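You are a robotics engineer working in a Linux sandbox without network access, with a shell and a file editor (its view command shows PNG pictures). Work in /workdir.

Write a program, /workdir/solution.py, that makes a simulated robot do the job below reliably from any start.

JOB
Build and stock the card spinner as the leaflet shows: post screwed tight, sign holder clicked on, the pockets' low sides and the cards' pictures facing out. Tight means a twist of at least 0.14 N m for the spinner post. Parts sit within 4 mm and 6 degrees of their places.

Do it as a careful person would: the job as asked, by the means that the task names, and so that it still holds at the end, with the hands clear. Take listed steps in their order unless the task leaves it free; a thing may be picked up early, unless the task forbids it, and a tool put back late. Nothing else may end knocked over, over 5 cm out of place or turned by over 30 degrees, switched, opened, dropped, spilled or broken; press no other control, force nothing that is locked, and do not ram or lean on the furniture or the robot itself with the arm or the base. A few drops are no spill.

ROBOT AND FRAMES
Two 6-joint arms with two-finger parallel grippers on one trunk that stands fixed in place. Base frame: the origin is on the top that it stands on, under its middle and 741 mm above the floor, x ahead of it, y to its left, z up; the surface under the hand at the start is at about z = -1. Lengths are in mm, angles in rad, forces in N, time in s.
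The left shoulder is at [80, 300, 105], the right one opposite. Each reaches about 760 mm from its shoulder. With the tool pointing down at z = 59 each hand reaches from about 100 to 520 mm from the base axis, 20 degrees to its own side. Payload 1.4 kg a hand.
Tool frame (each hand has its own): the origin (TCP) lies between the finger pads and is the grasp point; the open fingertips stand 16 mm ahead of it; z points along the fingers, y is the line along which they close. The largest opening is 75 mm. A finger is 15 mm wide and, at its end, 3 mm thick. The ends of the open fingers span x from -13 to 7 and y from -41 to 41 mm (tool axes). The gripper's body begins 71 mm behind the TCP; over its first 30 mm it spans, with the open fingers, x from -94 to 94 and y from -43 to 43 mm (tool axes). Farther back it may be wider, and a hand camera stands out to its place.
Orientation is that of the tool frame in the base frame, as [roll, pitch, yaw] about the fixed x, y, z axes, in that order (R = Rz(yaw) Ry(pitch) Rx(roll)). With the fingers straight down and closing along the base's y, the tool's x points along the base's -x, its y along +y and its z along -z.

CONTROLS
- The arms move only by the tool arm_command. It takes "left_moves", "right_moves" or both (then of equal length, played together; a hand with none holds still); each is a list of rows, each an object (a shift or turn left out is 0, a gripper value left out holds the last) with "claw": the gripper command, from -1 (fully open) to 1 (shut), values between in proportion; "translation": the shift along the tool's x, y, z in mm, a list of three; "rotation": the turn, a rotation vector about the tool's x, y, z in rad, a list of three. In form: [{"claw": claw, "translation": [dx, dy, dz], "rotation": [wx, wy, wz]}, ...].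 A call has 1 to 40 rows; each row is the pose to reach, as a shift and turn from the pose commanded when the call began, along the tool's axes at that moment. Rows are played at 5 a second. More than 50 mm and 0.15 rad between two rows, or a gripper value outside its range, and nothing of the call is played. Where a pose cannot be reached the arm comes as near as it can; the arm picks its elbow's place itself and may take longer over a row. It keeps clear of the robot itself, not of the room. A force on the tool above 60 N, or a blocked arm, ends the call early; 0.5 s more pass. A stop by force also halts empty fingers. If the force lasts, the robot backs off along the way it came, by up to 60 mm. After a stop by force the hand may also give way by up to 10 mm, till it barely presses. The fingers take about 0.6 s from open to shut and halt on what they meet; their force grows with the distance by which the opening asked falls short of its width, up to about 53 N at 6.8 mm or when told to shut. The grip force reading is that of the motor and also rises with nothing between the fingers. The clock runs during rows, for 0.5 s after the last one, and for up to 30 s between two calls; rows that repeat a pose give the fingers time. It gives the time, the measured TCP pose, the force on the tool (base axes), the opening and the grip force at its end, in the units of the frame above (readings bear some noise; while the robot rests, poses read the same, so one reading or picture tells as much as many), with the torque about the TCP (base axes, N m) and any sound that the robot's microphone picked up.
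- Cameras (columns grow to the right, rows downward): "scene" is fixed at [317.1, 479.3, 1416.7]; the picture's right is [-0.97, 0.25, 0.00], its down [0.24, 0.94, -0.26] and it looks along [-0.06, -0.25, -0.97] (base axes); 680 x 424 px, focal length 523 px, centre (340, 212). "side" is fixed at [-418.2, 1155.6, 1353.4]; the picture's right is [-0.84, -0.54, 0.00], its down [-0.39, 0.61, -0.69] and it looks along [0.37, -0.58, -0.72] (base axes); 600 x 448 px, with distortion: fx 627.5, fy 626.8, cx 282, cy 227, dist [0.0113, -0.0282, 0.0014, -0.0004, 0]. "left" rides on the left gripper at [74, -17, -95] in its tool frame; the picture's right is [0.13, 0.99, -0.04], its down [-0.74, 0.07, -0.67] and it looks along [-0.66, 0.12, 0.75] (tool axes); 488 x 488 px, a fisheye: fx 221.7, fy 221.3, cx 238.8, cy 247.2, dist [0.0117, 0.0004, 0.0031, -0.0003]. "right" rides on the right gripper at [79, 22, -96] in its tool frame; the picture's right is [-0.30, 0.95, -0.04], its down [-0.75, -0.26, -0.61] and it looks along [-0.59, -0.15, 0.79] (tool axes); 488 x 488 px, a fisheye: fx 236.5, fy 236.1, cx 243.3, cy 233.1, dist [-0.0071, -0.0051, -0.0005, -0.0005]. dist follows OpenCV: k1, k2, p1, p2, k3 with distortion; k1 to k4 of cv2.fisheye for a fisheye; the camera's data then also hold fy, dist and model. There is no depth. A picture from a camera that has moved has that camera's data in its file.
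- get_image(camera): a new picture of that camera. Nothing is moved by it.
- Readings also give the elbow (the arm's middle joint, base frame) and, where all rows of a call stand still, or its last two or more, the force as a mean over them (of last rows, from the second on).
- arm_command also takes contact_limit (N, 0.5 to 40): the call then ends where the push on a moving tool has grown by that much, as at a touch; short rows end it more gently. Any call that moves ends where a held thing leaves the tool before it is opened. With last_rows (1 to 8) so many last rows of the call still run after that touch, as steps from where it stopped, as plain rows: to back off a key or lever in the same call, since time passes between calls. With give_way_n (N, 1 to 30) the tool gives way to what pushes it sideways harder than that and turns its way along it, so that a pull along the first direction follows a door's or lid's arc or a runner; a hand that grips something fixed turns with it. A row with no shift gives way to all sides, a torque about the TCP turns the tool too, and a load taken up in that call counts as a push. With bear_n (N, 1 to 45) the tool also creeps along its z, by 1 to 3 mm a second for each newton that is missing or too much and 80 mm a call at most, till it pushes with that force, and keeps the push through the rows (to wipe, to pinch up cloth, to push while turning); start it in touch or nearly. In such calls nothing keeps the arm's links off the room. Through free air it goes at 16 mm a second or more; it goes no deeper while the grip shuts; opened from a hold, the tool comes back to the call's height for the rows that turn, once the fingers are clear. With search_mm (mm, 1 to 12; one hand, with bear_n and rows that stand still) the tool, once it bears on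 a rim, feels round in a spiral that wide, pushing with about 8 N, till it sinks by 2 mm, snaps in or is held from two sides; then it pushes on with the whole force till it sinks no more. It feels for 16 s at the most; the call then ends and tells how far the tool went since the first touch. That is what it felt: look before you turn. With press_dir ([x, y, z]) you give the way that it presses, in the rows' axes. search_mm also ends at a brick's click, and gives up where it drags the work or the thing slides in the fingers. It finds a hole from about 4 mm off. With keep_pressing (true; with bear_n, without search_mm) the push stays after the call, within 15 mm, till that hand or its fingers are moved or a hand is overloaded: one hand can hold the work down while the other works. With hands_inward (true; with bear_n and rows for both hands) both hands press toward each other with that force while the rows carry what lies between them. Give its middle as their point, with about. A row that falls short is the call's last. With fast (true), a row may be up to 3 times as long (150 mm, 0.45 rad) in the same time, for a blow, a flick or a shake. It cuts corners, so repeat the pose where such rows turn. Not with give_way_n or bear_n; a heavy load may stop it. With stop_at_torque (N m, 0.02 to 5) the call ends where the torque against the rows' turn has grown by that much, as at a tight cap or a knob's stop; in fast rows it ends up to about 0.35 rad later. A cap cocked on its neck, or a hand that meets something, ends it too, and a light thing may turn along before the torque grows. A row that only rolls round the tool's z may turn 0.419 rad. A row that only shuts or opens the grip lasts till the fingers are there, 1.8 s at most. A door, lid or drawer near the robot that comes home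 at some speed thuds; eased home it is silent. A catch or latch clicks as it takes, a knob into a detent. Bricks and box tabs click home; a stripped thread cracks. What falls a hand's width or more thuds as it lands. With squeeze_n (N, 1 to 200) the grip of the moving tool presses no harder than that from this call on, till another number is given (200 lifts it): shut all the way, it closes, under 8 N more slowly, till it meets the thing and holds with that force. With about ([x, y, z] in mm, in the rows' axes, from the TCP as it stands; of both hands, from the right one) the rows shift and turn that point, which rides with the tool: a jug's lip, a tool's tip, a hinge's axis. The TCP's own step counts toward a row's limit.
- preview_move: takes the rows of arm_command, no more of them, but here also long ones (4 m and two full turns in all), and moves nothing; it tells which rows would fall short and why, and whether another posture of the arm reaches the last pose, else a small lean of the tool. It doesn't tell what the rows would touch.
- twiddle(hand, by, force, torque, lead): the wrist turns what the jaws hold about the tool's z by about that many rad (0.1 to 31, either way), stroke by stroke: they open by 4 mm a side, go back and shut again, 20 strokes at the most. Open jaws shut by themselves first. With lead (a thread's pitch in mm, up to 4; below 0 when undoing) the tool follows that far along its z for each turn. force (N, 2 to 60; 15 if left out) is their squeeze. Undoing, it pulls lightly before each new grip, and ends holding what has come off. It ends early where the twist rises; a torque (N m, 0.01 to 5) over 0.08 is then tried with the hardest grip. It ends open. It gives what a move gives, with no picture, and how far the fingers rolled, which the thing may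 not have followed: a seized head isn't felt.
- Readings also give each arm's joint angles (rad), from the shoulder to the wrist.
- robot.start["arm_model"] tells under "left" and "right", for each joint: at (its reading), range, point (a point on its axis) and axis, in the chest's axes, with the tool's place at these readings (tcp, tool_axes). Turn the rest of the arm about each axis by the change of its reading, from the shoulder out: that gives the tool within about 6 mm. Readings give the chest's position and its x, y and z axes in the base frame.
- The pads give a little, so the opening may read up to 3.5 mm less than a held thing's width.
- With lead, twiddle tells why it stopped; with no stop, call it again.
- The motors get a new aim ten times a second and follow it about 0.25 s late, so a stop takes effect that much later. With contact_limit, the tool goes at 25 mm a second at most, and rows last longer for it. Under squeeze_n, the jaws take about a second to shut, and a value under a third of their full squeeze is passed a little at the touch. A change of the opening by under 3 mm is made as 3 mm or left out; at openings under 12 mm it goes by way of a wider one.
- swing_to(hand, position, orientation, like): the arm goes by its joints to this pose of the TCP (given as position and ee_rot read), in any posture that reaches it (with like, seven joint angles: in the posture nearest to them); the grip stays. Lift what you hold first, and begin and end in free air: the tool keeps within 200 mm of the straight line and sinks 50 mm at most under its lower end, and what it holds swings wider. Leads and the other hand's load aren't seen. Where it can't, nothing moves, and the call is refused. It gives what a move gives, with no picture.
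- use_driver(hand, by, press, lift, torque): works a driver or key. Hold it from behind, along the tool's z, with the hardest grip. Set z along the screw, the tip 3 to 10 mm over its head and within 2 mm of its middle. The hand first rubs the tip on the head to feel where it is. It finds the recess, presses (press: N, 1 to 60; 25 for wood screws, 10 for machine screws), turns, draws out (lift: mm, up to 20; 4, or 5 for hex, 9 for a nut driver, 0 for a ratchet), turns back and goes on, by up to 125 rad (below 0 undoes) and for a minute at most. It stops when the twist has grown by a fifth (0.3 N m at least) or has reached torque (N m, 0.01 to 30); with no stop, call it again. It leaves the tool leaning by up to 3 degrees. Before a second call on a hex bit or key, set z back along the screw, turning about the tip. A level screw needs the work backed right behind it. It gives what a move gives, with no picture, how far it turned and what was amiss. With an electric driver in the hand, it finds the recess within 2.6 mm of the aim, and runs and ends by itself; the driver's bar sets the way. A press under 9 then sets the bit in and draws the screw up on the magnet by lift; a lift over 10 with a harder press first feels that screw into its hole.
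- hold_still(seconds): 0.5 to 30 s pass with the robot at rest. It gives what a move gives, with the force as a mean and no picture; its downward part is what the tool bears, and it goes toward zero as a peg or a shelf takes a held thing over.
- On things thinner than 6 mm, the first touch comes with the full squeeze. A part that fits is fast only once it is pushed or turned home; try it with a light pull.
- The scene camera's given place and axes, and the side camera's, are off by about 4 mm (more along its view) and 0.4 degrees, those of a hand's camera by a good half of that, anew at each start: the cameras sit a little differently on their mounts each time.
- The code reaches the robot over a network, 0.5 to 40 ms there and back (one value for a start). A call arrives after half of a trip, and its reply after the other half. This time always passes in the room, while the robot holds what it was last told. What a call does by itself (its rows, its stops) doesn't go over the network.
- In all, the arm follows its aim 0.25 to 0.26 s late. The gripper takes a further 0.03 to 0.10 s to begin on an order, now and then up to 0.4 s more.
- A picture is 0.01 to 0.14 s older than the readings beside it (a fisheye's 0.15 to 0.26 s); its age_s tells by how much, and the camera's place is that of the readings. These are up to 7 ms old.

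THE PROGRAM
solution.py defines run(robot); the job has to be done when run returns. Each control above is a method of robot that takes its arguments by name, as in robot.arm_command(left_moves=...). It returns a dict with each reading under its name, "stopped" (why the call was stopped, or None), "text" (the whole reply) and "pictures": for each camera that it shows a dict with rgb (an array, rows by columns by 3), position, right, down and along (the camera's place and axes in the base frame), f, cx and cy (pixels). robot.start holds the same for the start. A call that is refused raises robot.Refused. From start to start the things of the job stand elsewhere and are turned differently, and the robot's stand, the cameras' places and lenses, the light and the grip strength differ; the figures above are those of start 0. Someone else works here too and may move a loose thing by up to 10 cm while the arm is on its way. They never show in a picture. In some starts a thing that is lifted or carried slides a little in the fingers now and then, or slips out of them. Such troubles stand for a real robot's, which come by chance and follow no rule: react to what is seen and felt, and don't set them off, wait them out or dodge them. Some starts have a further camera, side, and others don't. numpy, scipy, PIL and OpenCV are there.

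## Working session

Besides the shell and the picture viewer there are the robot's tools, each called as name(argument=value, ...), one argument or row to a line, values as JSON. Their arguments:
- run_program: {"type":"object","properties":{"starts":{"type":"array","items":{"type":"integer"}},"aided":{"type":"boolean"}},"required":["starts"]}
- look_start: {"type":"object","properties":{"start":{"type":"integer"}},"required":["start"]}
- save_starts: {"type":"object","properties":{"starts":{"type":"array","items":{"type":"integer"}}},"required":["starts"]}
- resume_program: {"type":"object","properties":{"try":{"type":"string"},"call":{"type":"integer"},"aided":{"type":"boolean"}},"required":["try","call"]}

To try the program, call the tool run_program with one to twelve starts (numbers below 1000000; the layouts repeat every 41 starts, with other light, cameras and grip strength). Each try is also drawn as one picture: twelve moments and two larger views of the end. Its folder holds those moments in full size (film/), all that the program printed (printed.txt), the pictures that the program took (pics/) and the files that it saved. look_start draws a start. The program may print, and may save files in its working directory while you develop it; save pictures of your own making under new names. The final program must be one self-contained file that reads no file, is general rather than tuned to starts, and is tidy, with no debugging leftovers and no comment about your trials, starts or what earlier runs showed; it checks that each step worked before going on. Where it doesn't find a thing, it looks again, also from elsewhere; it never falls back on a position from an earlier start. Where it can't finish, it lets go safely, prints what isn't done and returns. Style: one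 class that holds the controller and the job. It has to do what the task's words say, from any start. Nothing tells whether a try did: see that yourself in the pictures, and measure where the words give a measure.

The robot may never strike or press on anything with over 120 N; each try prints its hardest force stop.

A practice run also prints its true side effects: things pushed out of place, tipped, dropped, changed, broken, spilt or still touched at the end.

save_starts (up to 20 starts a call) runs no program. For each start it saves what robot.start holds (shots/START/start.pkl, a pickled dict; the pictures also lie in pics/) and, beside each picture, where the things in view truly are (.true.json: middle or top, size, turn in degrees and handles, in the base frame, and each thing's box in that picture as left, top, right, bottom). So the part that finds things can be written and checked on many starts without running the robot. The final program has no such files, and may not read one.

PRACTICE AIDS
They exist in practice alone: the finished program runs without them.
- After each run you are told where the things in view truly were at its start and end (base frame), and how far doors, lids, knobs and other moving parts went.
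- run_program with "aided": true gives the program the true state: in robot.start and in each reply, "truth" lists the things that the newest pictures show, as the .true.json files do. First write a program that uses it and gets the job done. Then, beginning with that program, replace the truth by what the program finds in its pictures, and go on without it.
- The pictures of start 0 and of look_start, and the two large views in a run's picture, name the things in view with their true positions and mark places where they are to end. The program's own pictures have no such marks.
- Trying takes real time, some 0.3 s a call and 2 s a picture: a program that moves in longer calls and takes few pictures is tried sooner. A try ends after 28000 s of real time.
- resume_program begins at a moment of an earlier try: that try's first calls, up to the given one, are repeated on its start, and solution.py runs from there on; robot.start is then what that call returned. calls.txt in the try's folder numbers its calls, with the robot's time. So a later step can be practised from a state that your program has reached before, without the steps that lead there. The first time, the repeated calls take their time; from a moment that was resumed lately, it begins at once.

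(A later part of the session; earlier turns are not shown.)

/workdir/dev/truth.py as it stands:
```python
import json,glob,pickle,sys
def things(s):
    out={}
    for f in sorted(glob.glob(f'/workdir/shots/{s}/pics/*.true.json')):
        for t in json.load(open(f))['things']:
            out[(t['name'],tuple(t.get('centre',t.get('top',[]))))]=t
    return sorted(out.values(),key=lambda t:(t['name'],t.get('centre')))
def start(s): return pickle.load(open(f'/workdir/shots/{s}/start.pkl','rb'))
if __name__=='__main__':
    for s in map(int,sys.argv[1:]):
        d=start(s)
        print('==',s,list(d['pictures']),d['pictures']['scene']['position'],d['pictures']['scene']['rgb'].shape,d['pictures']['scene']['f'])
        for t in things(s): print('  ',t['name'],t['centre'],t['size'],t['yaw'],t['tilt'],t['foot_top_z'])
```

```bash
cd /workdir/runs/005_start38; ls -la . pics | head -70; grep -v "^{'name" printed.txt | cut -c1-900 | head -60; cat calls.txt | cut -c1-200 | head
```

```text
.:
total 11352
drwxr-xr-x 4 agent agent     4096 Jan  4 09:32 .
drwxr-xr-x 4 agent agent     4096 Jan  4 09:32 ..
-rw-r--r-- 1 agent agent      424 Jan  1  1970 calls.txt
drwxr-xr-x 2 agent agent     4096 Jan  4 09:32 film
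-rw-r--r-- 1 agent agent  1259534 Jan  1  1970 film.png
-rw-r--r-- 1 agent agent 10328621 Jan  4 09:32 log.pkl
drwxr-xr-x 2 agent agent     4096 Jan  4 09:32 pics
-rw-r--r-- 1 agent agent     7746 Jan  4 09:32 printed.txt
-rw-r--r-- 1 agent agent     2348 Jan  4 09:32 solution.py

pics:
total 4248
drwxr-xr-x 2 agent agent   4096 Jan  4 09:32 .
drwxr-xr-x 4 agent agent   4096 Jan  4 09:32 ..
-rw-r--r-- 1 agent agent    270 Jan  1  1970 000_left.json
-rw-r--r-- 1 agent agent 289609 Jan  1  1970 000_left.png
-rw-r--r-- 1 agent agent    271 Jan  1  1970 000_right.json
-rw-r--r-- 1 agent agent 285016 Jan  1  1970 000_right.png
-rw-r--r-- 1 agent agent    196 Jan  1  1970 000_scene.json
-rw-r--r-- 1 agent agent 445201 Jan  1  1970 000_scene.png
-rw-r--r-- 1 agent agent    275 Jan  1  1970 000_side.json
-rw-r--r-- 1 agent agent 364090 Jan  1  1970 000_side.png
-rw-r--r-- 1 agent agent    268 Jan  1  1970 003_left.json
-rw-r--r-- 1 agent agent 293828 Jan  1  1970 003_left.png
-rw-r--r-- 1 agent agent    273 Jan  1  1970 005_left.json
-rw-r--r-- 1 agent agent 284830 Jan  1  1970 005_left.png
-rw-r--r-- 1 agent agent    271 Jan  1  1970 008_left.json
-rw-r--r-- 1 agent agent 287741 Jan  1  1970 008_left.png
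-rw-r--r-- 1 agent agent    272 Jan  1  1970 010_left.json
-rw-r--r-- 1 agent agent 284461 Jan  1  1970 010_left.png
-rw-r--r-- 1 agent agent    273 Jan  1  1970 012_left.json
-rw-r--r-- 1 agent agent 288091 Jan  1  1970 012_left.png
-rw-r--r-- 1 agent agent    270 Jan  1  1970 015_left.json
-rw-r--r-- 1 agent agent 285560 Jan  1  1970 015_left.png
-rw-r--r-- 1 agent agent    272 Jan  1  1970 017_left.json
-rw-r--r-- 1 agent agent 286548 Jan  1  1970 017_left.png
-rw-r--r-- 1 agent agent    273 Jan  1  1970 019_left.json
-rw-r--r-- 1 agent agent 291214 Jan  1  1970 019_left.png
-rw-r--r-- 1 agent agent    271 Jan  1  1970 021_left.json
-rw-r--r-- 1 agent agent 287412 Jan  1  1970 021_left.png
-rw-r--r-- 1 agent agent    271 Jan  1  1970 024_left.json
-rw-r--r-- 1 agent agent 286701 Jan  1  1970 024_left.png
['Refused', 'start']
left go [380. 296. 220.] err [ 14.7  -0.1 -68.7] [-0.3 -0.3 -0.1] F [1.0, 0.7, 0.2] T [-0.02, -0.04, 0.02] gap 74.9 0.1 None t 1.0 0.66
time_s: 1.0
left_position: [394.7, 295.9, 151.3]
left_ee_rot: [-3.136, 0.005, 3.14]
left_force: [1.0, 0.7, 0.2]
left_torque: [-0.02, -0.04, 0.02]
left_finger_gap: 74.9
left_grip_force: 0.1
left_joint angles: [0.009, 0.429, 0.0, 1.197, 1.511, 1.566, 0.007]
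left_elbow: [189.9, 298.9, 345.1]
left hand out of reach, approached as far as the arm can: row 2 (row 2: joint 4 at its end (1 is at the shoulder); short by 13.0 mm and 0.0 rad)
right_position: [395.0, -295.8, 122.0]
right_ee_rot: [3.133, -0.046, -3.14]
right_force: [0.7, -0.6, -0.1]
right_torque: [-0.02, -0.02, 0.01]
right_finger_gap: 74.9
right_grip_force: 0.1
right_joint angles: [0.007, 0.464, 0.0, 1.272, 1.45, 1.562, 0.007]
right_elbow: [198.2, -298.9, 340.8]
left joints allow a turn about the tool's z of: [2.094, -2.094]
chest position: [0.0, -0.1, 104.9]
chest axes: [[1.0, 0.0, 0.0], [0.0, 1.0, 0.0], [0.0, 0.0, 1.0]] dict_keys(['stopped', 'text', 'time_s', 'left_position', 'left_ee_rot', 'left_force', 'left_torque', 'left_finger_gap', 'left_grip_force', 'left_joint angles', 'left_elbow', 'left hand out of reach, approached as far as the arm can', 'right_position', 'right_ee_rot', 'right_force', 'right_torque', 'right_finger_gap', 'right_grip_force', 'right_joint angles', 'right_elbow', "left joints allow a turn about the tool's z of", 'chest position', 'chest axes', 'truth', 'pictures']) []
left go [340. 330. 260.] err [ 10.    0.2 -64.7] [-0.1  0.7  0.4] F [1.0, -0.4, 1.5] T [0.0, 0.07, 0.01] gap 74.9 0.0 None t 3.1 1.3
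pic left  0.78
taken dict_keys(['stopped', 'text', 'taken', 'truth', 'pictures']) ['left']
left go [424.6 440.  300. ] err [ 15.1  -2.4 -67.7] [ 0.4 -2.3 -0.4] F [-4.2, -1.7, -4.9] T [-0.01, -0.15, 0.0] gap 74.9 0.0 None t 4.9 1.11
pic left  0.63
left go [440. 330. 300.] err [  8.1  -2.5 -69.1] [-0.2 -0.6 -0.6] F [1.9, 0.6, 1.3] T [0.01, 0.03, -0.06] gap 74.9 0.0 None t 6.3 0.93
pic left  0.69
left go [455.4 220.  300. ] err [ 13.4  22.8 -67.9] [-0.6 -3.4 -0.3] F [2.4, -1.3, 2.1] T [-0.03, -0.1, 0.0] gap 74.9 0.1 None t 7.6 0.95
pic left  0.65
left go [384.6 440.  230. ] err [  4.9  25.9 -68.1] [ 0.2 -1.1  0.2] F [-0.2, 1.0, 1.0] T [-0.01, 0.01, 0.03] gap 74.9 0.1 None t 10.0 1.53
pic left  0.6
left go [400. 330. 230.] err [  5.9  24.7 -71.4] [-0.4 -0.8 -0.1] F [3.7, 1.1, 1.6] T [-0.05, 0.04, -0.06] gap 74.9 0.0 None t 11.4 0.94
pic left  0.64
left go [415.4 220.  230. ] err [  5.7  25.6 -70.3] [-0.4 -1.4 -0.1] F [-2.2, 0.4, -0.9] T [-0.04, -0.02, -0.03] gap 74.9 0.1 None t 12.8 0.93
pic left  0.62
left go [354.6 440.  180. ] err [  6.   25.9 -69.6] [ 0.2 -1.1  0.2] F [0.0, -0.1, 0.1] T [0.05, 0.03, 0.06] gap 74.9 0.0 None t 14.9 1.42
pic left  0.6
left go [370. 330. 180.] err [  7.9  24.8 -70.4] [-0.3 -1.  -0.2] F [1.9, 1.1, 0.6] T [-0.02, 0.03, -0.05] gap 74.9 0.1 None t 16.3 0.88
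pic left  0.66
left go [385.4 220.  180. ] err [  6.4  24.7 -69.7] [-0.4 -1.4 -0.1] F [-1.6, 0.7, -0.8] T [-0.05, -0.01, 0.0] gap 74.9 0.0 None t 17.7 0.86
pic left  0.64
1 1.0 s arm_command
2 3.1 s arm_command
3 3.1 s get_image
4 4.9 s arm_command
5 4.9 s get_image
6 6.3 s arm_command
7 6.3 s get_image
8 7.6 s arm_command
9 7.7 s get_image
10 10.0 s arm_command
```

View /workdir/runs/005_start38/film.png

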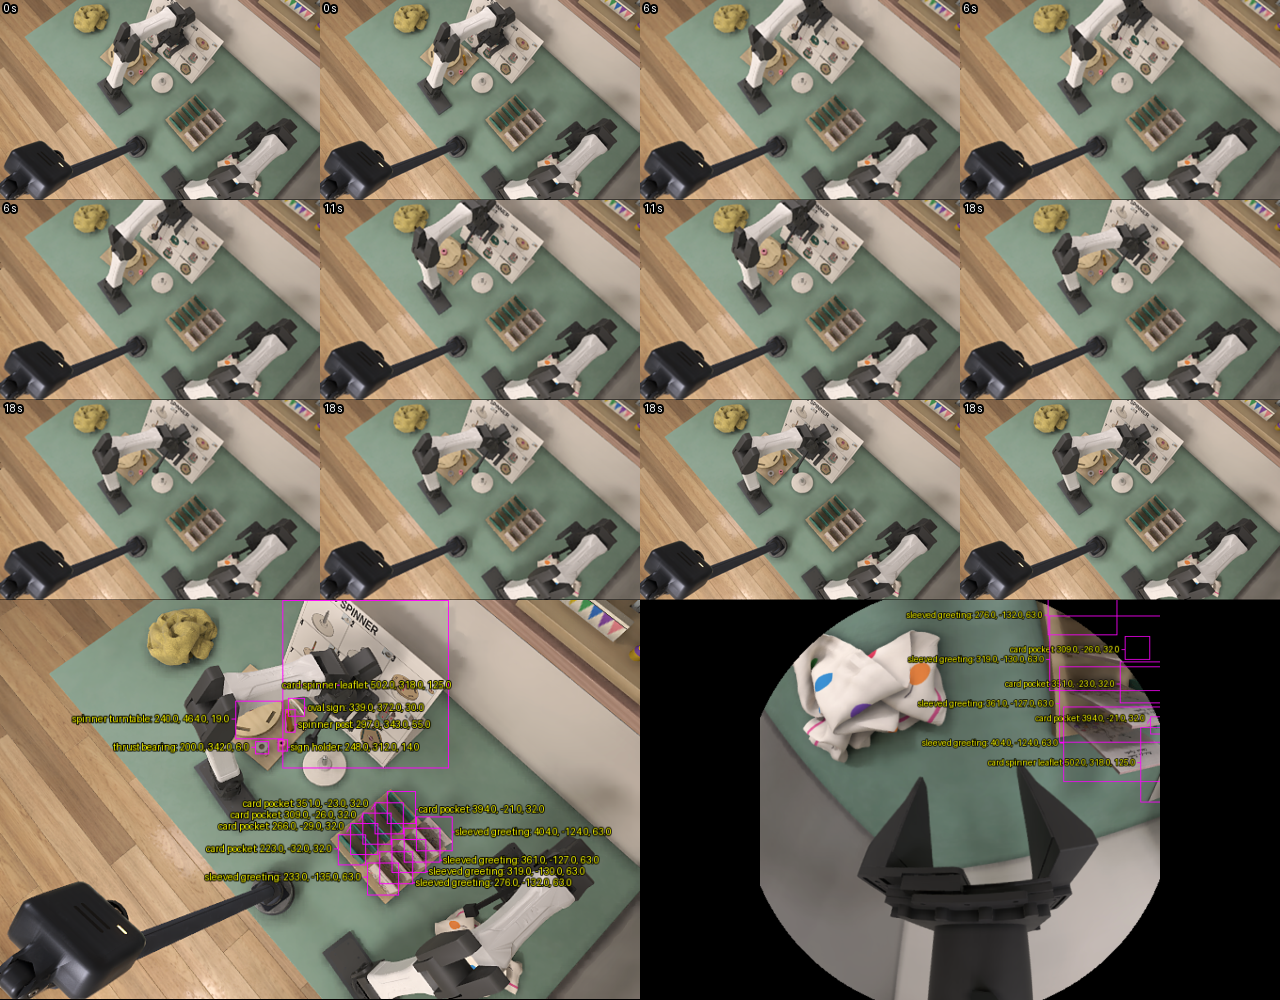

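```bash
cd /workdir && cat > dev/mont.py <<'E'
import sys,cv2,numpy as np,os
def mont(files,out,cols=3,scale=1.0,rot=False):
    ims=[]
    for f in files:
        a=cv2.imread(f)
        if rot and a.shape[0]==a.shape[1]: a=a[::-1,::-1].copy()
        a=cv2.resize(a,None,fx=scale,fy=scale,interpolation=cv2.INTER_CUBIC if scale>=1 else cv2.INTER_AREA)
        cv2.putText(a,os.path.basename(f)[:-4],(3,14),0,0.45,(0,255,255),1); ims.append(a)
    H=max(a.shape[0] for a in ims);W=max(a.shape[1] for a in ims)
    rows=-(-len(ims)//cols);M=np.zeros((rows*H,min(cols,len(ims))*W,3),np.uint8)
    for i,a in enumerate(ims): M[i//cols*H:i//cols*H+a.shape[0],i%cols*W:i%cols*W+a.shape[1]]=a
    cv2.imwrite(out,M)
if __name__=='__main__':
    mont(sys.argv[4:],'/workdir/dev/v.png',int(sys.argv[1]),float(sys.argv[2]),sys.argv[3]=='r')
E
ls runs/005_start38/pics/*left.png; python3 dev/mont.py 4 1 r runs/005_start38/pics/0*_left.png
```

```text
runs/005_start38/pics/000_left.png
runs/005_start38/pics/003_left.png
runs/005_start38/pics/005_left.png
runs/005_start38/pics/008_left.png
runs/005_start38/pics/010_left.png
runs/005_start38/pics/012_left.png
runs/005_start38/pics/015_left.png
runs/005_start38/pics/017_left.png
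runs/005_start38/pics/019_left.png
runs/005_start38/pics/021_left.png
runs/005_start38/pics/024_left.png
```

View /workdir/dev/v.png

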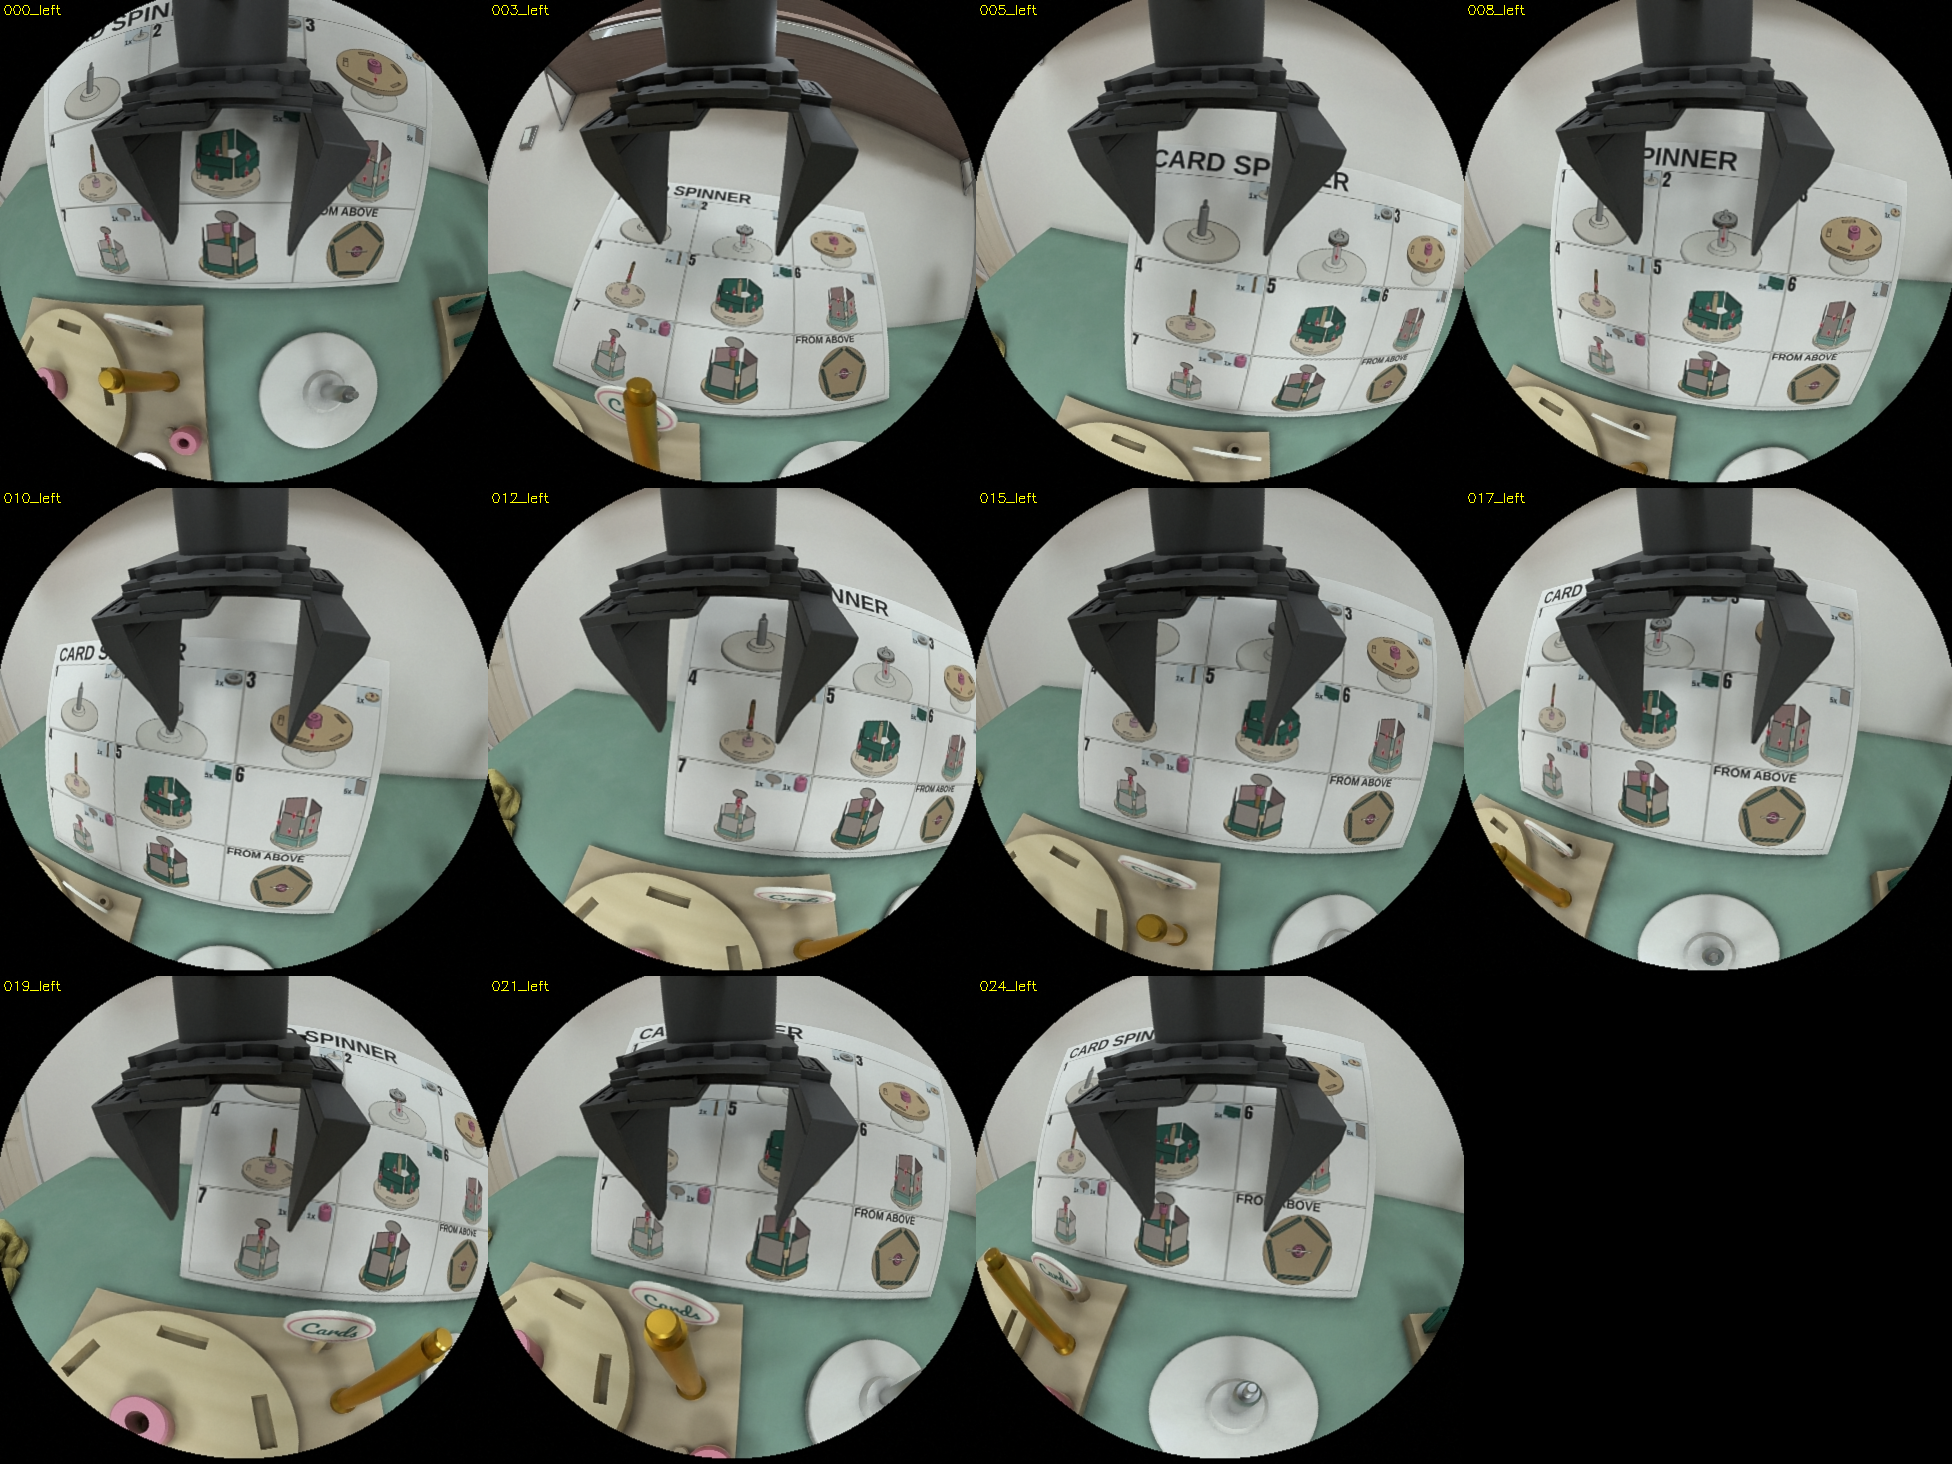

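```bash
cd /workdir/dev && cat > kin0.py <<'E'
import numpy as np,pickle
from scipy.spatial.transform import Rotation as Rot
from truth import *
np.set_printoptions(precision=3,suppress=True,linewidth=150)
def rv(v): return Rot.from_rotvec(v).as_matrix()
def fk(m,q,full=False):
    R=np.eye(3);t=np.zeros(3);P=[];A=[]
    for j in range(7):
        a=np.array(m['axis'][j]);p=np.array(m['point'][j])
        P.append(R@p+t);A.append(R@a)
        if not a.any(): continue
        r=rv(a/np.linalg.norm(a)*(q[j]-m['at'][j])); t=t+R@(p-r@p);R=R@r
    if full: return np.array(P),np.array(A),R@m['tcp']+t,R@np.array(m['tool_axes']).T
    return R@m['tcp']+t,R@np.array(m['tool_axes']).T
L=pickle.load(open('../runs/005_start38/log.pkl','rb'))
m=L[0][1]['arm_model']['left']
for tag,d in L:
    if 'left_position' in d:
        p,R=fk(m,d['left_joint angles'])
        print(np.array(d['left_joint angles']),p+d['chest position']-d['left_position'],np.degrees(Rot.from_matrix(R@Rot.from_euler('xyz',d['left_ee_rot']).as_matrix().T).as_rotvec()),[ (k,v) for k,v in d.items() if 'reach' in k or 'allow' in k])
for s in (0,5,8):
  for h in ('left','right'):
    m=start(s)['arm_model'][h]
    P,A,p,R=fk(m,[0,0,0,np.pi/2,0,np.pi/2,0],True)
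    print(s,h,P.round(1).tolist(),A.round(3).tolist(),p,R.round(4).tolist(),m['range']==start(0)['arm_model'][h]['range'])
E
python3 kin0.py
```

```text
[0.007 0.442 0.    1.321 1.388 1.566 0.007] [0.186 0.13  0.124] [ 0.046 -0.027 -0.027] []
[0.009 0.429 0.    1.197 1.511 1.566 0.007] [ 0.121 -0.114 -0.45 ] [ 0.04   0.03  -0.016] [('left hand out of reach, approached as far as the arm can', 'row 2 (row 2: joint 4 at its end (1 is at the shoulder); short by 13.0 mm and 0.0 rad)'), ("left joints allow a turn about the tool's z of", [2.094, -2.094])]
[-0.168 -0.614  0.     2.251  0.522  1.436 -0.087] [ 0.115  0.067 -0.286] [-0.069 -0.032  0.029] [("left joints allow a turn about the tool's z of", [2.094, -2.269])]
[-0.361  0.464  0.     0.803  1.494  1.484 -0.211] [-0.467 -0.123 -0.034] [-0.097  0.055  0.021] [('left hand out of reach, approached as far as the arm can', 'row 6 (row 6: joint 4 at its end (1 is at the shoulder); short by 4.0 mm and 0.017 rad)'), ("left joints allow a turn about the tool's z of", [1.92, -2.269])]
[-0.07   0.415  0.     0.878  1.489  1.587  0.058] [-0.002 -0.23   0.051] [-0.06   0.003  0.064] [("left joints allow a turn about the tool's z of", [2.094, -2.094])]
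[0.148 0.492 0.    0.764 1.489 1.665 0.269] [0.234 0.193 0.005] [-0.012  0.03   0.096] [('left hand out of reach, approached as far as the arm can', 'row 4 (row 4: joint 4 at its end (1 is at the shoulder); short by 28.0 mm and 0.0 rad)'), ("left joints allow a turn about the tool's z of", [2.443, -1.745])]
[-0.483  0.215  0.     1.44   1.136  1.45  -0.319] [ 0.193 -0.275 -0.39 ] [-0.014  0.001 -0.001] [("left joints allow a turn about the tool's z of", [1.745, -2.443])]
[-0.162  0.136  0.     1.546  1.096  1.553 -0.019] [ 0.128 -0.395  0.032] [-0.103 -0.059 -0.03 ] [("left joints allow a turn about the tool's z of", [2.094, -2.094])]
[0.162 0.192 0.    1.478 1.112 1.67  0.283] [ 0.07  -0.398 -0.43 ] [ 0.027  0.049 -0.019] [("left joints allow a turn about the tool's z of", [2.443, -1.745])]
[-0.525  0.11   0.     1.766  0.922  1.436 -0.358] [-0.232 -0.214 -0.206] [-0.063  0.046 -0.009] [("left joints allow a turn about the tool's z of", [1.745, -2.443])]
[-0.178  0.024  0.     1.864  0.888  1.548 -0.035] [ 0.048  0.014 -0.378] [-0.054  0.046  0.043] [("left joints allow a turn about the tool's z of", [2.094, -2.094])]
[0.178 0.073 0.    1.808 0.901 1.676 0.298] [-0.088  0.24   0.045] [ 0.025  0.015 -0.014] [("left joints allow a turn about the tool's z of", [2.443, -1.745])]
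0 left [[60.0, 300.0, -40.9], [80.0, 299.9, 0.0], [80.0, 299.9, 0.0], [80.0, 299.9, 264.0], [324.9, 300.0, 324.1], [398.9, 300.0, 363.6], [434.3, 300.0, 324.1]] [[0.0, 0.0, -1.0], [0.0, 1.0, 0.0], [0.0, 0.0, 0.0], [0.0, 1.0, 0.0], [0.0, 1.0, 0.0], [-0.0, -0.0, 1.0], [-1.0, 0.0, 0.0]] [565.282 299.988 280.104] [[-0.0, 0.0001, 1.0], [-0.0, 1.0, -0.0], [-1.0, -0.0001, -0.0]] True
0 right [[60.0, -300.0, -40.9], [80.0, -299.9, 0.0], [80.0, -299.9, 0.0], [80.0, -300.0, 264.0], [325.0, -300.0, 324.1], [399.0, -300.0, 363.6], [434.4, -300.0, 324.1]] [[0.0, 0.0, 1.0], [0.0, 1.0, 0.0], [0.0, 0.0, 0.0], [0.0, 1.0, 0.0], [0.0, 1.0, 0.0], [0.0, -0.0, -1.0], [1.0, -0.0, 0.0]] [ 565.363 -300.01   280.131] [[0.0001, 0.0, 1.0], [0.0, 1.0, -0.0], [-1.0, -0.0, 0.0001]] True
5 left [[60.0, 300.0, -40.9], [80.0, 299.9, 0.0], [80.0, 299.9, 0.0], [80.0, 300.0, 264.0], [324.9, 299.9, 324.0], [398.9, 300.0, 363.6], [434.2, 300.0, 324.1]] [[0.0, 0.0, -1.0], [-0.0, 1.0, 0.0], [0.0, 0.0, 0.0], [-0.0, 1.0, 0.0], [-0.0, 1.0, -0.0], [-0.0, -0.0, 1.0], [-1.0, -0.0, -0.0]] [565.205 299.971 280.065] [[0.0, -0.0001, 1.0], [-0.0001, 1.0, 0.0001], [-1.0, -0.0, 0.0]] True
5 right [[60.0, -300.0, -40.9], [80.0, -299.9, 0.0], [80.0, -299.9, 0.0], [80.0, -300.0, 264.0], [325.0, -299.9, 324.0], [399.0, -300.0, 363.4], [434.3, -300.0, 323.9]] [[0.0, 0.0, 1.0], [-0.0, 1.0, 0.0], [0.0, 0.0, 0.0], [-0.0, 1.0, 0.0], [-0.0, 1.0, -0.0], [-0.0, 0.0, -1.0], [1.0, 0.0, 0.0]] [ 565.339 -299.937  279.887] [[-0.0001, -0.0001, 1.0], [0.0, 1.0, 0.0], [-1.0, -0.0, 0.0]] True
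8 left [[60.0, 300.0, -40.9], [80.0, 299.9, 0.0], [80.0, 299.9, 0.0], [80.0, 300.0, 264.0], [325.0, 300.0, 324.1], [399.1, 300.0, 363.6], [434.4, 300.0, 324.0]] [[0.0, 0.0, -1.0], [0.0, 1.0, 0.0], [0.0, 0.0, 0.0], [0.0, 1.0, -0.0], [0.0, 1.0, 0.0], [0.0, 0.0, 1.0], [-1.0, 0.0, 0.0]] [565.363 300.032 280.009] [[-0.0001, 0.0, 1.0], [0.0, 1.0001, -0.0], [-1.0, 0.0, -0.0001]] True
8 right [[60.0, -300.0, -40.9], [80.0, -300.0, 0.0], [80.0, -300.0, 0.0], [79.9, -299.9, 264.0], [324.9, -299.9, 324.0], [398.9, -300.0, 363.6], [434.3, -300.0, 324.1]] [[0.0, 0.0, 1.0], [-0.0, 1.0, 0.0], [0.0, 0.0, 0.0], [-0.0, 1.0, -0.0], [-0.0, 1.0, -0.0], [0.0, -0.0, -1.0], [1.0, 0.0, 0.0]] [ 565.237 -299.91   280.064] [[-0.0, -0.0002, 1.0], [0.0001, 1.0, 0.0002], [-1.0, 0.0001, 0.0]] True
```

```bash
cd /workdir/dev && cat > kin.py <<'E'
import numpy as np
from scipy.spatial.transform import Rotation as Rot
def rv(v): return Rot.from_rotvec(v).as_matrix()
def Rz(a): return rv([0,0,a])
def Ry(a): return rv([0,a,0])
def Rx(a): return rv([a,0,0])
T0=np.array([[0,0,1.],[0,1,0],[-1,0,0]])
LO=np.array([-2.58,-1.536,0.035-np.pi/2,-1.536,-1.536,-2.059]);HI=np.array([2.58,2.059,3.054-np.pi/2,1.536,1.536,2.059])
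def base(h): return np.array([60,300. if h=='left' else -300.,105])
def qof(h,j):
    s=-1 if h=='left' else 1
    return np.array([s*j[0],j[1],j[3]-np.pi/2,j[4],-s*(j[5]-np.pi/2),s*j[6]])
def fk(h,q):
    R=Rz(q[0]);p=base(h)+R@[20,0,0]
    R=R@Ry(q[1]);p=p+R@[0,0,264]
    R=R@Ry(q[2]);p=p+R@[245,0,60]
    R=R@Ry(q[3]);p=p+R@[74,0,0]
    R=R@Rz(q[4])@Rx(q[5])@T0
    return p+R@[44,0,166.3],R
def ik(h,p,R):
    w=p-R@[44,0,166.3]-base(h)
    a=np.arctan2(w[1],w[0]);M=Rz(-a)@R@T0.T
    pit=np.arctan2(-M[2,0],M[0,0]);q5=np.arcsin(M[1,0]);q6=np.arctan2(-M[1,2],M[1,1])
    r=np.hypot(w[0],w[1])-20-74*np.cos(pit);z=w[2]+74*np.sin(pit)
    L2=np.hypot(245,60);d=np.hypot(r,z)
    if d>264+L2-1 or d<20: return None
    q2=np.arctan2(r,z)-np.arccos((264**2+d*d-L2*L2)/(2*264*d))
    f=np.arctan2(-(z-264*np.cos(q2)),r-264*np.sin(q2))+np.arctan2(60,245)
    return np.array([a,q2,f-q2,pit-f,q5,q6])
def down(yaw=0,pitch=0): return Rz(yaw)@Ry(-pitch)@np.diag([-1.,1,-1])
if __name__=='__main__':
    import pickle
    for tag,d in pickle.load(open('../runs/005_start38/log.pkl','rb'))[:8]:
      for h in ('left','right'):
        if h+'_position' in d:
            q=qof(h,d[h+'_joint angles']);p,R=fk(h,q);print(np.round(p-d[h+'_position'],1),np.abs(ik(h,p,R)-q).max().round(5),end=' | ')
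    print()
    rs=range(100,640,30)
    print('r    ',*['%4d'%r for r in rs])
    for roll in (0,90):
      for pit in (-20,-10,0,5,10,20,30,45,60,90):
        hi=[];lo=[]
        for r in rs:
            zs=[z for z in range(0,600,3) if (q:=ik('left',np.array([60+r,300,z]),down(0,np.radians(pit))@Rz(np.radians(roll)))) is not None and (q>LO).all() and (q<HI).all()]
            hi.append('%4d'%max(zs) if zs else '   -');lo.append('%4d'%min(zs) if zs else '   -')
        print('%2d %3d'%(roll,pit),*hi);print('      ',*lo)
E
python3 kin.py
```

```text
[0.2 0.2 0.3] 0.0 | [-0.1  0.1 -0.1] 0.0 | [ 0.1 -0.  -0.3] 0.0 | [ 0.  -0.1 -0.1] 0.0 | [ 0.1  0.2 -0.1] 0.0 | [ 0.  -0.1 -0.1] 0.0 | [-0.5 -0.   0.1] 0.0 | [ 0.   0.  -0.1] 0.0 | [-0.  -0.1  0.2] 0.0 | [ 0.  -0.1 -0.1] 0.0 | 
r      100  130  160  190  220  250  280  310  340  370  400  430  460  490  520  550  580  610
 0 -20  117  120  120  117  111   99   84   63   36    -    -    -    -    -    -    -    -    -
          0    0    0    0    0    0    0    0    0    -    -    -    -    -    -    -    -    -
 0 -10  132  141  144  147  144  138  129  117   96   72   39    -    -    -    -    -    -    -
          0    0    0    0    0    0    0    0    0    0    0    -    -    -    -    -    -    -
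 0   0  147  162  171  177  180  177  171  165  150  135  111   78   30    -    -    -    -    -
          0    0    0    0    0    0    0    0    0    0    0    0    0    -    -    -    -    -
 0   5  159  174  186  192  195  198  195  186  177  162  141  114   78    9    -    -    -    -
          0    0    0    0    0    0    0    0    0    0    0    0    0    0    -    -    -    -
 0  10  168  186  201  210  216  216  216  210  201  189  171  147  117   66    -    -    -    -
          0    0    0    0    0    0    0    0    0    0    0    0    0    0    -    -    -    -
 0  20  192  216  234  246  255  258  258  258  252  243  228  210  183  147   96   24    -    -
          0    0    0    0    0    0    0    0    0    0    0    0    0    0    0    0    -    -
 0  30  225  252  270  285  297  303  306  306  300  294  282  264  243  213  174  129   66    -
          0    0    0    0    0    0    0    0    0    0    0    0    0    0    0    0    0    -
 0  45  288  318  339  354  366  372  378  378  375  366  357  342  321  297  270  237  198  150
         63    6    0    0    0    0    0    0    0    0    0    0    0    0    0    0    0    0
 0  60    -  399  417  432  441  447  450  447  444  435  423  408  393  375  354  330  300  264
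          -  126   84   33   33   21    0    0    0    0    0    0    0    0    0    0    0    0
 0  90    -    -    -  570  573  576  573  573  570  564  555  546  534  522  504  486  465  438
          -    -    -  234  189  147  144  132   93   81   75   63   48   30    3    0    0    0
90 -20   96  102  105  108  105   99   87   75   57   30    -    -    -    -    -    -    -    -
          0    0    0    0    0    0    0    0    0    0    -    -    -    -    -    -    -    -
90 -10  111  123  132  138  138  138  135  126  114   96   75   45    3    -    -    -    -    -
          0    0    0    0    0    0    0    0    0    0    0    0    0    -    -    -    -    -
90   0  126  144  159  168  174  177  177  174  168  156  141  120   93   54    -    -    -    -
          0    0    0    0    0    0    0    0    0    0    0    0    0    0    -    -    -    -
90   5  135  156  174  186  195  198  201  198  195  186  171  153  129   96   48    -    -    -
          0    0    0    0    0    0    0    0    0    0    0    0    0    0    0    -    -    -
90  10  144  168  189  204  213  219  222  222  219  213  201  186  165  138   96   27    -    -
          0    0    0    0    0    0    0    0    0    0    0    0    0    0    0    0    -    -
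90  20  156  195  222  240  255  264  270  273  273  267  258  246  231  207  177  129   66    -
          0    0    0    0    0    0    0    0    0    0    0    0    0    0    0    0    0    -
90  30  135  216  258  285  303  315  321  324  327  321  315  306  291  270  240  204  159  102
          0    0    0    0    0    0    0    0    0    0    0    0    0    0    0    0    0    0
90  45   54  177  306  354  378  393  402  405  405  402  396  387  369  351  327  300  267  228
          0    3   12   15    9    0    0    0    0    0    0    0    0    0    0    0    0    0
90  60   60   78  303  429  462  477  483  486  483  477  468  456  441  426  405  384  357  327
          0   18   45   60   66   63   45    0    0    0    0    0    0    0    0    0    0    0
90  90  108  114  117  597  597  597  597  597  597  597  597  588  576  564  546  528  507  480
          0    0    0  240  195  192  186  171  126  123  117  105   90   69   42    3    0    0
```

```bash
cd /workdir && sed -n '/^import numpy/,/^def down/p' dev/kin.py > dev/base1.py && cat >> dev/base1.py <<'E'
import cv2,time,pickle
np.set_printoptions(precision=3,suppress=True,linewidth=170)
def ok(h,p,R,m=0.03):
    q=ik(h,np.array(p,float),R); return q is not None and (q>LO+m).all() and (q<HI-m).all()
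class B:
    def __init__(s,robot):
        s.r=robot; s.last=robot.start; s.log=[]
        s.cmd={h:s.pose(h) for h in('left','right')}
        s.keep('start',robot.start); s.mount={}
        for h in ('left','right'):
            c=robot.start['pictures'][h] if h in robot.start['pictures'] else s.pic(h)['pictures'][h]
            p,R=s.pose(h);s.mount[h]=(R.T@(c['position']-p),R.T@np.array([c['right'],c['down'],c['along']]).T)
    def keep(s,tag,d):
        e={k:(v if k!='pictures' else {c:dict(p) for c,p in v.items()}) for k,v in d.items()}; e['cmd']=dict(s.cmd)
        s.log.append((tag,e))
    def save(s): pickle.dump(s.log,open('log.pkl','wb'))
    def pose(s,h):
        return np.array(s.last[h+'_position'],float),Rot.from_euler('xyz',s.last[h+'_ee_rot']).as_matrix()
    def tell(s,h,tag):
        p,R=s.cmd[h];q,Q=s.pose(h);d=s.last
        ex=[l for l in d['text'].split('\n') if not l.startswith(('left_','right_','time_s','chest','left joints','right joints'))]
        print(h[0],tag,np.round(p,1),'err',np.round(q-p,1),np.round(np.degrees(Rot.from_matrix(Q@R.T).as_rotvec()),1),'F',d[h+'_force'],'T',d[h+'_torque'],'gap',d[h+'_finger_gap'],d[h+'_grip_force'],d['stopped'] or '','t',d['time_s'],*ex)
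        s.keep(tag,d)
    def go(s,h,p=None,R=None,claw=None,step=30,hold=0,**kw):
        p0,R0=s.cmd[h]; p=p0 if p is None else np.array(p,float); R=R0 if R is None else R
        d=R0.T@(p-p0); w=Rot.from_matrix(R0.T@R).as_rotvec()
        n=int(max(1,np.ceil(np.linalg.norm(d)/step),np.ceil(np.linalg.norm(w)/0.13)))
        for i in range(1,n+1):
            if not ok(h,p0+R0@d*i/n,R0@rv(w*i/n),0.0): print('UNREACHABLE',p,i,n); return None
        rows=[dict(translation=(d*min(i,n)/n).tolist(),rotation=(w*min(i,n)/n).tolist()) for i in range(1,n+1+hold)]
        if claw is not None:
            for r in rows: r['claw']=claw
        s.last=s.r.arm_command(**{h+'_moves':rows},**kw); s.cmd[h]=(p,R)
        s.tell(h,'go')
        if s.last['stopped'] or 'bear_n' in kw or 'give_way_n' in kw: s.cmd[h]=s.pose(h)
        return s.last
    def swing(s,h,p,R):
        s.last=s.r.swing_to(hand=h,position=list(map(float,p)),orientation=Rot.from_matrix(R).as_euler('xyz').tolist()); s.cmd[h]=(np.array(p,float),R); s.tell(h,'swing')
    def pic(s,c,tag=''):
        d=s.r.get_image(camera=c); e=dict(s.last);e.update(d); s.keep('pic '+tag,e); return d
    def campose(s,h,c,yaw,pitch):
        R=down(yaw,pitch); return np.array(c,float)-R@s.mount[h][0],R
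E
cat dev/base1.py > solution.py; cat >> solution.py <<'E'
def run(robot):
    b=B(robot);D=np.radians
    print(b.mount)
    h='left'
    b.go(h,[380,296,150],down(0,0.1))
    b.swing(h,[360,296,190],down(0,0.3))
    b.go(h,hold=3)
    for d in ([1,0,0],[1,0,0],[1,0,0],[1,0,0],[-1,0,0],[-1,0,0],[-1,0,0],[-1,0,0],[0,1,0],[0,1,0],[0,1,0],[0,1,0],[0,-1,0],[0,-1,0],[0,-1,0],[0,-1,0],[0,-1,0],[0,-1,0],[0,0,1],[0,0,1],[0,0,1],[0,0,1],[0,0,-1],[0,0,-1],[0,0,-1],[0,0,-1],[0,0,-1],[0,0,-1],[0,0,-1],[0,0,-1],[0,0,-1]):
        b.go(h,b.cmd[h][0]+2*np.array(d));print('    dq',1000*(qof(h,b.last[h+'_joint angles'])-ik(h,*b.cmd[h])))
    def look(p,yaw,pit,tag):
        if b.go(h,p,down(D(yaw),D(pit)),hold=2): b.pic(h,tag)
    look([360,296,165],0,10,'a')
    look([300,330,160],0,0,'a')
    look([230,330,150],0,0,'a')
    look([230,330,70],0,0,'brg')
    look([270,331,80],0,0,'holder')
    look([270,331,160],0,5,'a')
    look([330,475,140],30,0,'tt')
    look([300,475,80],30,0,'tt')
    look([250,440,60],30,20,'tt')
    look([340,400,90],-60,0,'sign')
    look([340,400,160],-60,5,'sign')
    look([340,200,165],-20,10,'foot')
    look([379,178,120],-20,0,'foot')
    look([330,190,100],-20,20,'foot')
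    look([330,190,50],-20,20,'foot')
    look([280,200,50],-20,25,'foot')
    look([290,240,60],45,20,'post')
    look([290,240,110],45,20,'post')
    look([250,240,50],80,20,'brg')
    look([250,200,100],0,10,'x')
    look([250,100,100],-45,0,'rack')
    look([270,20,130],-70,0,'rack')
    look([260,-50,120],-90,0,'rack')
    look([200,-50,130],0,0,'rack')
    look([170,-50,60],0,15,'rack')
    look([170,0,60],-30,20,'rack')
    look([200,40,60],-60,20,'rack')
    look([262,50,60],-90,20,'rack')
    look([262,50,160],-60,20,'rack')
    look([300,300,180],0,20,'x')
    h='right'
    look([360,-296,180],0,20,'x')
    look([300,-250,170],60,10,'cards')
    look([300,-270,90],80,10,'cards')
    look([330,-270,90],115,10,'cards')
    look([220,-270,90],45,10,'cards')
    look([180,-230,80],20,10,'cards')
    look([180,-170,80],0,10,'cards')
    look([180,-170,170],0,10,'cards')
    look([260,-170,175],0,10,'cards')
    b.save()
E
```

```text
(no output)
```

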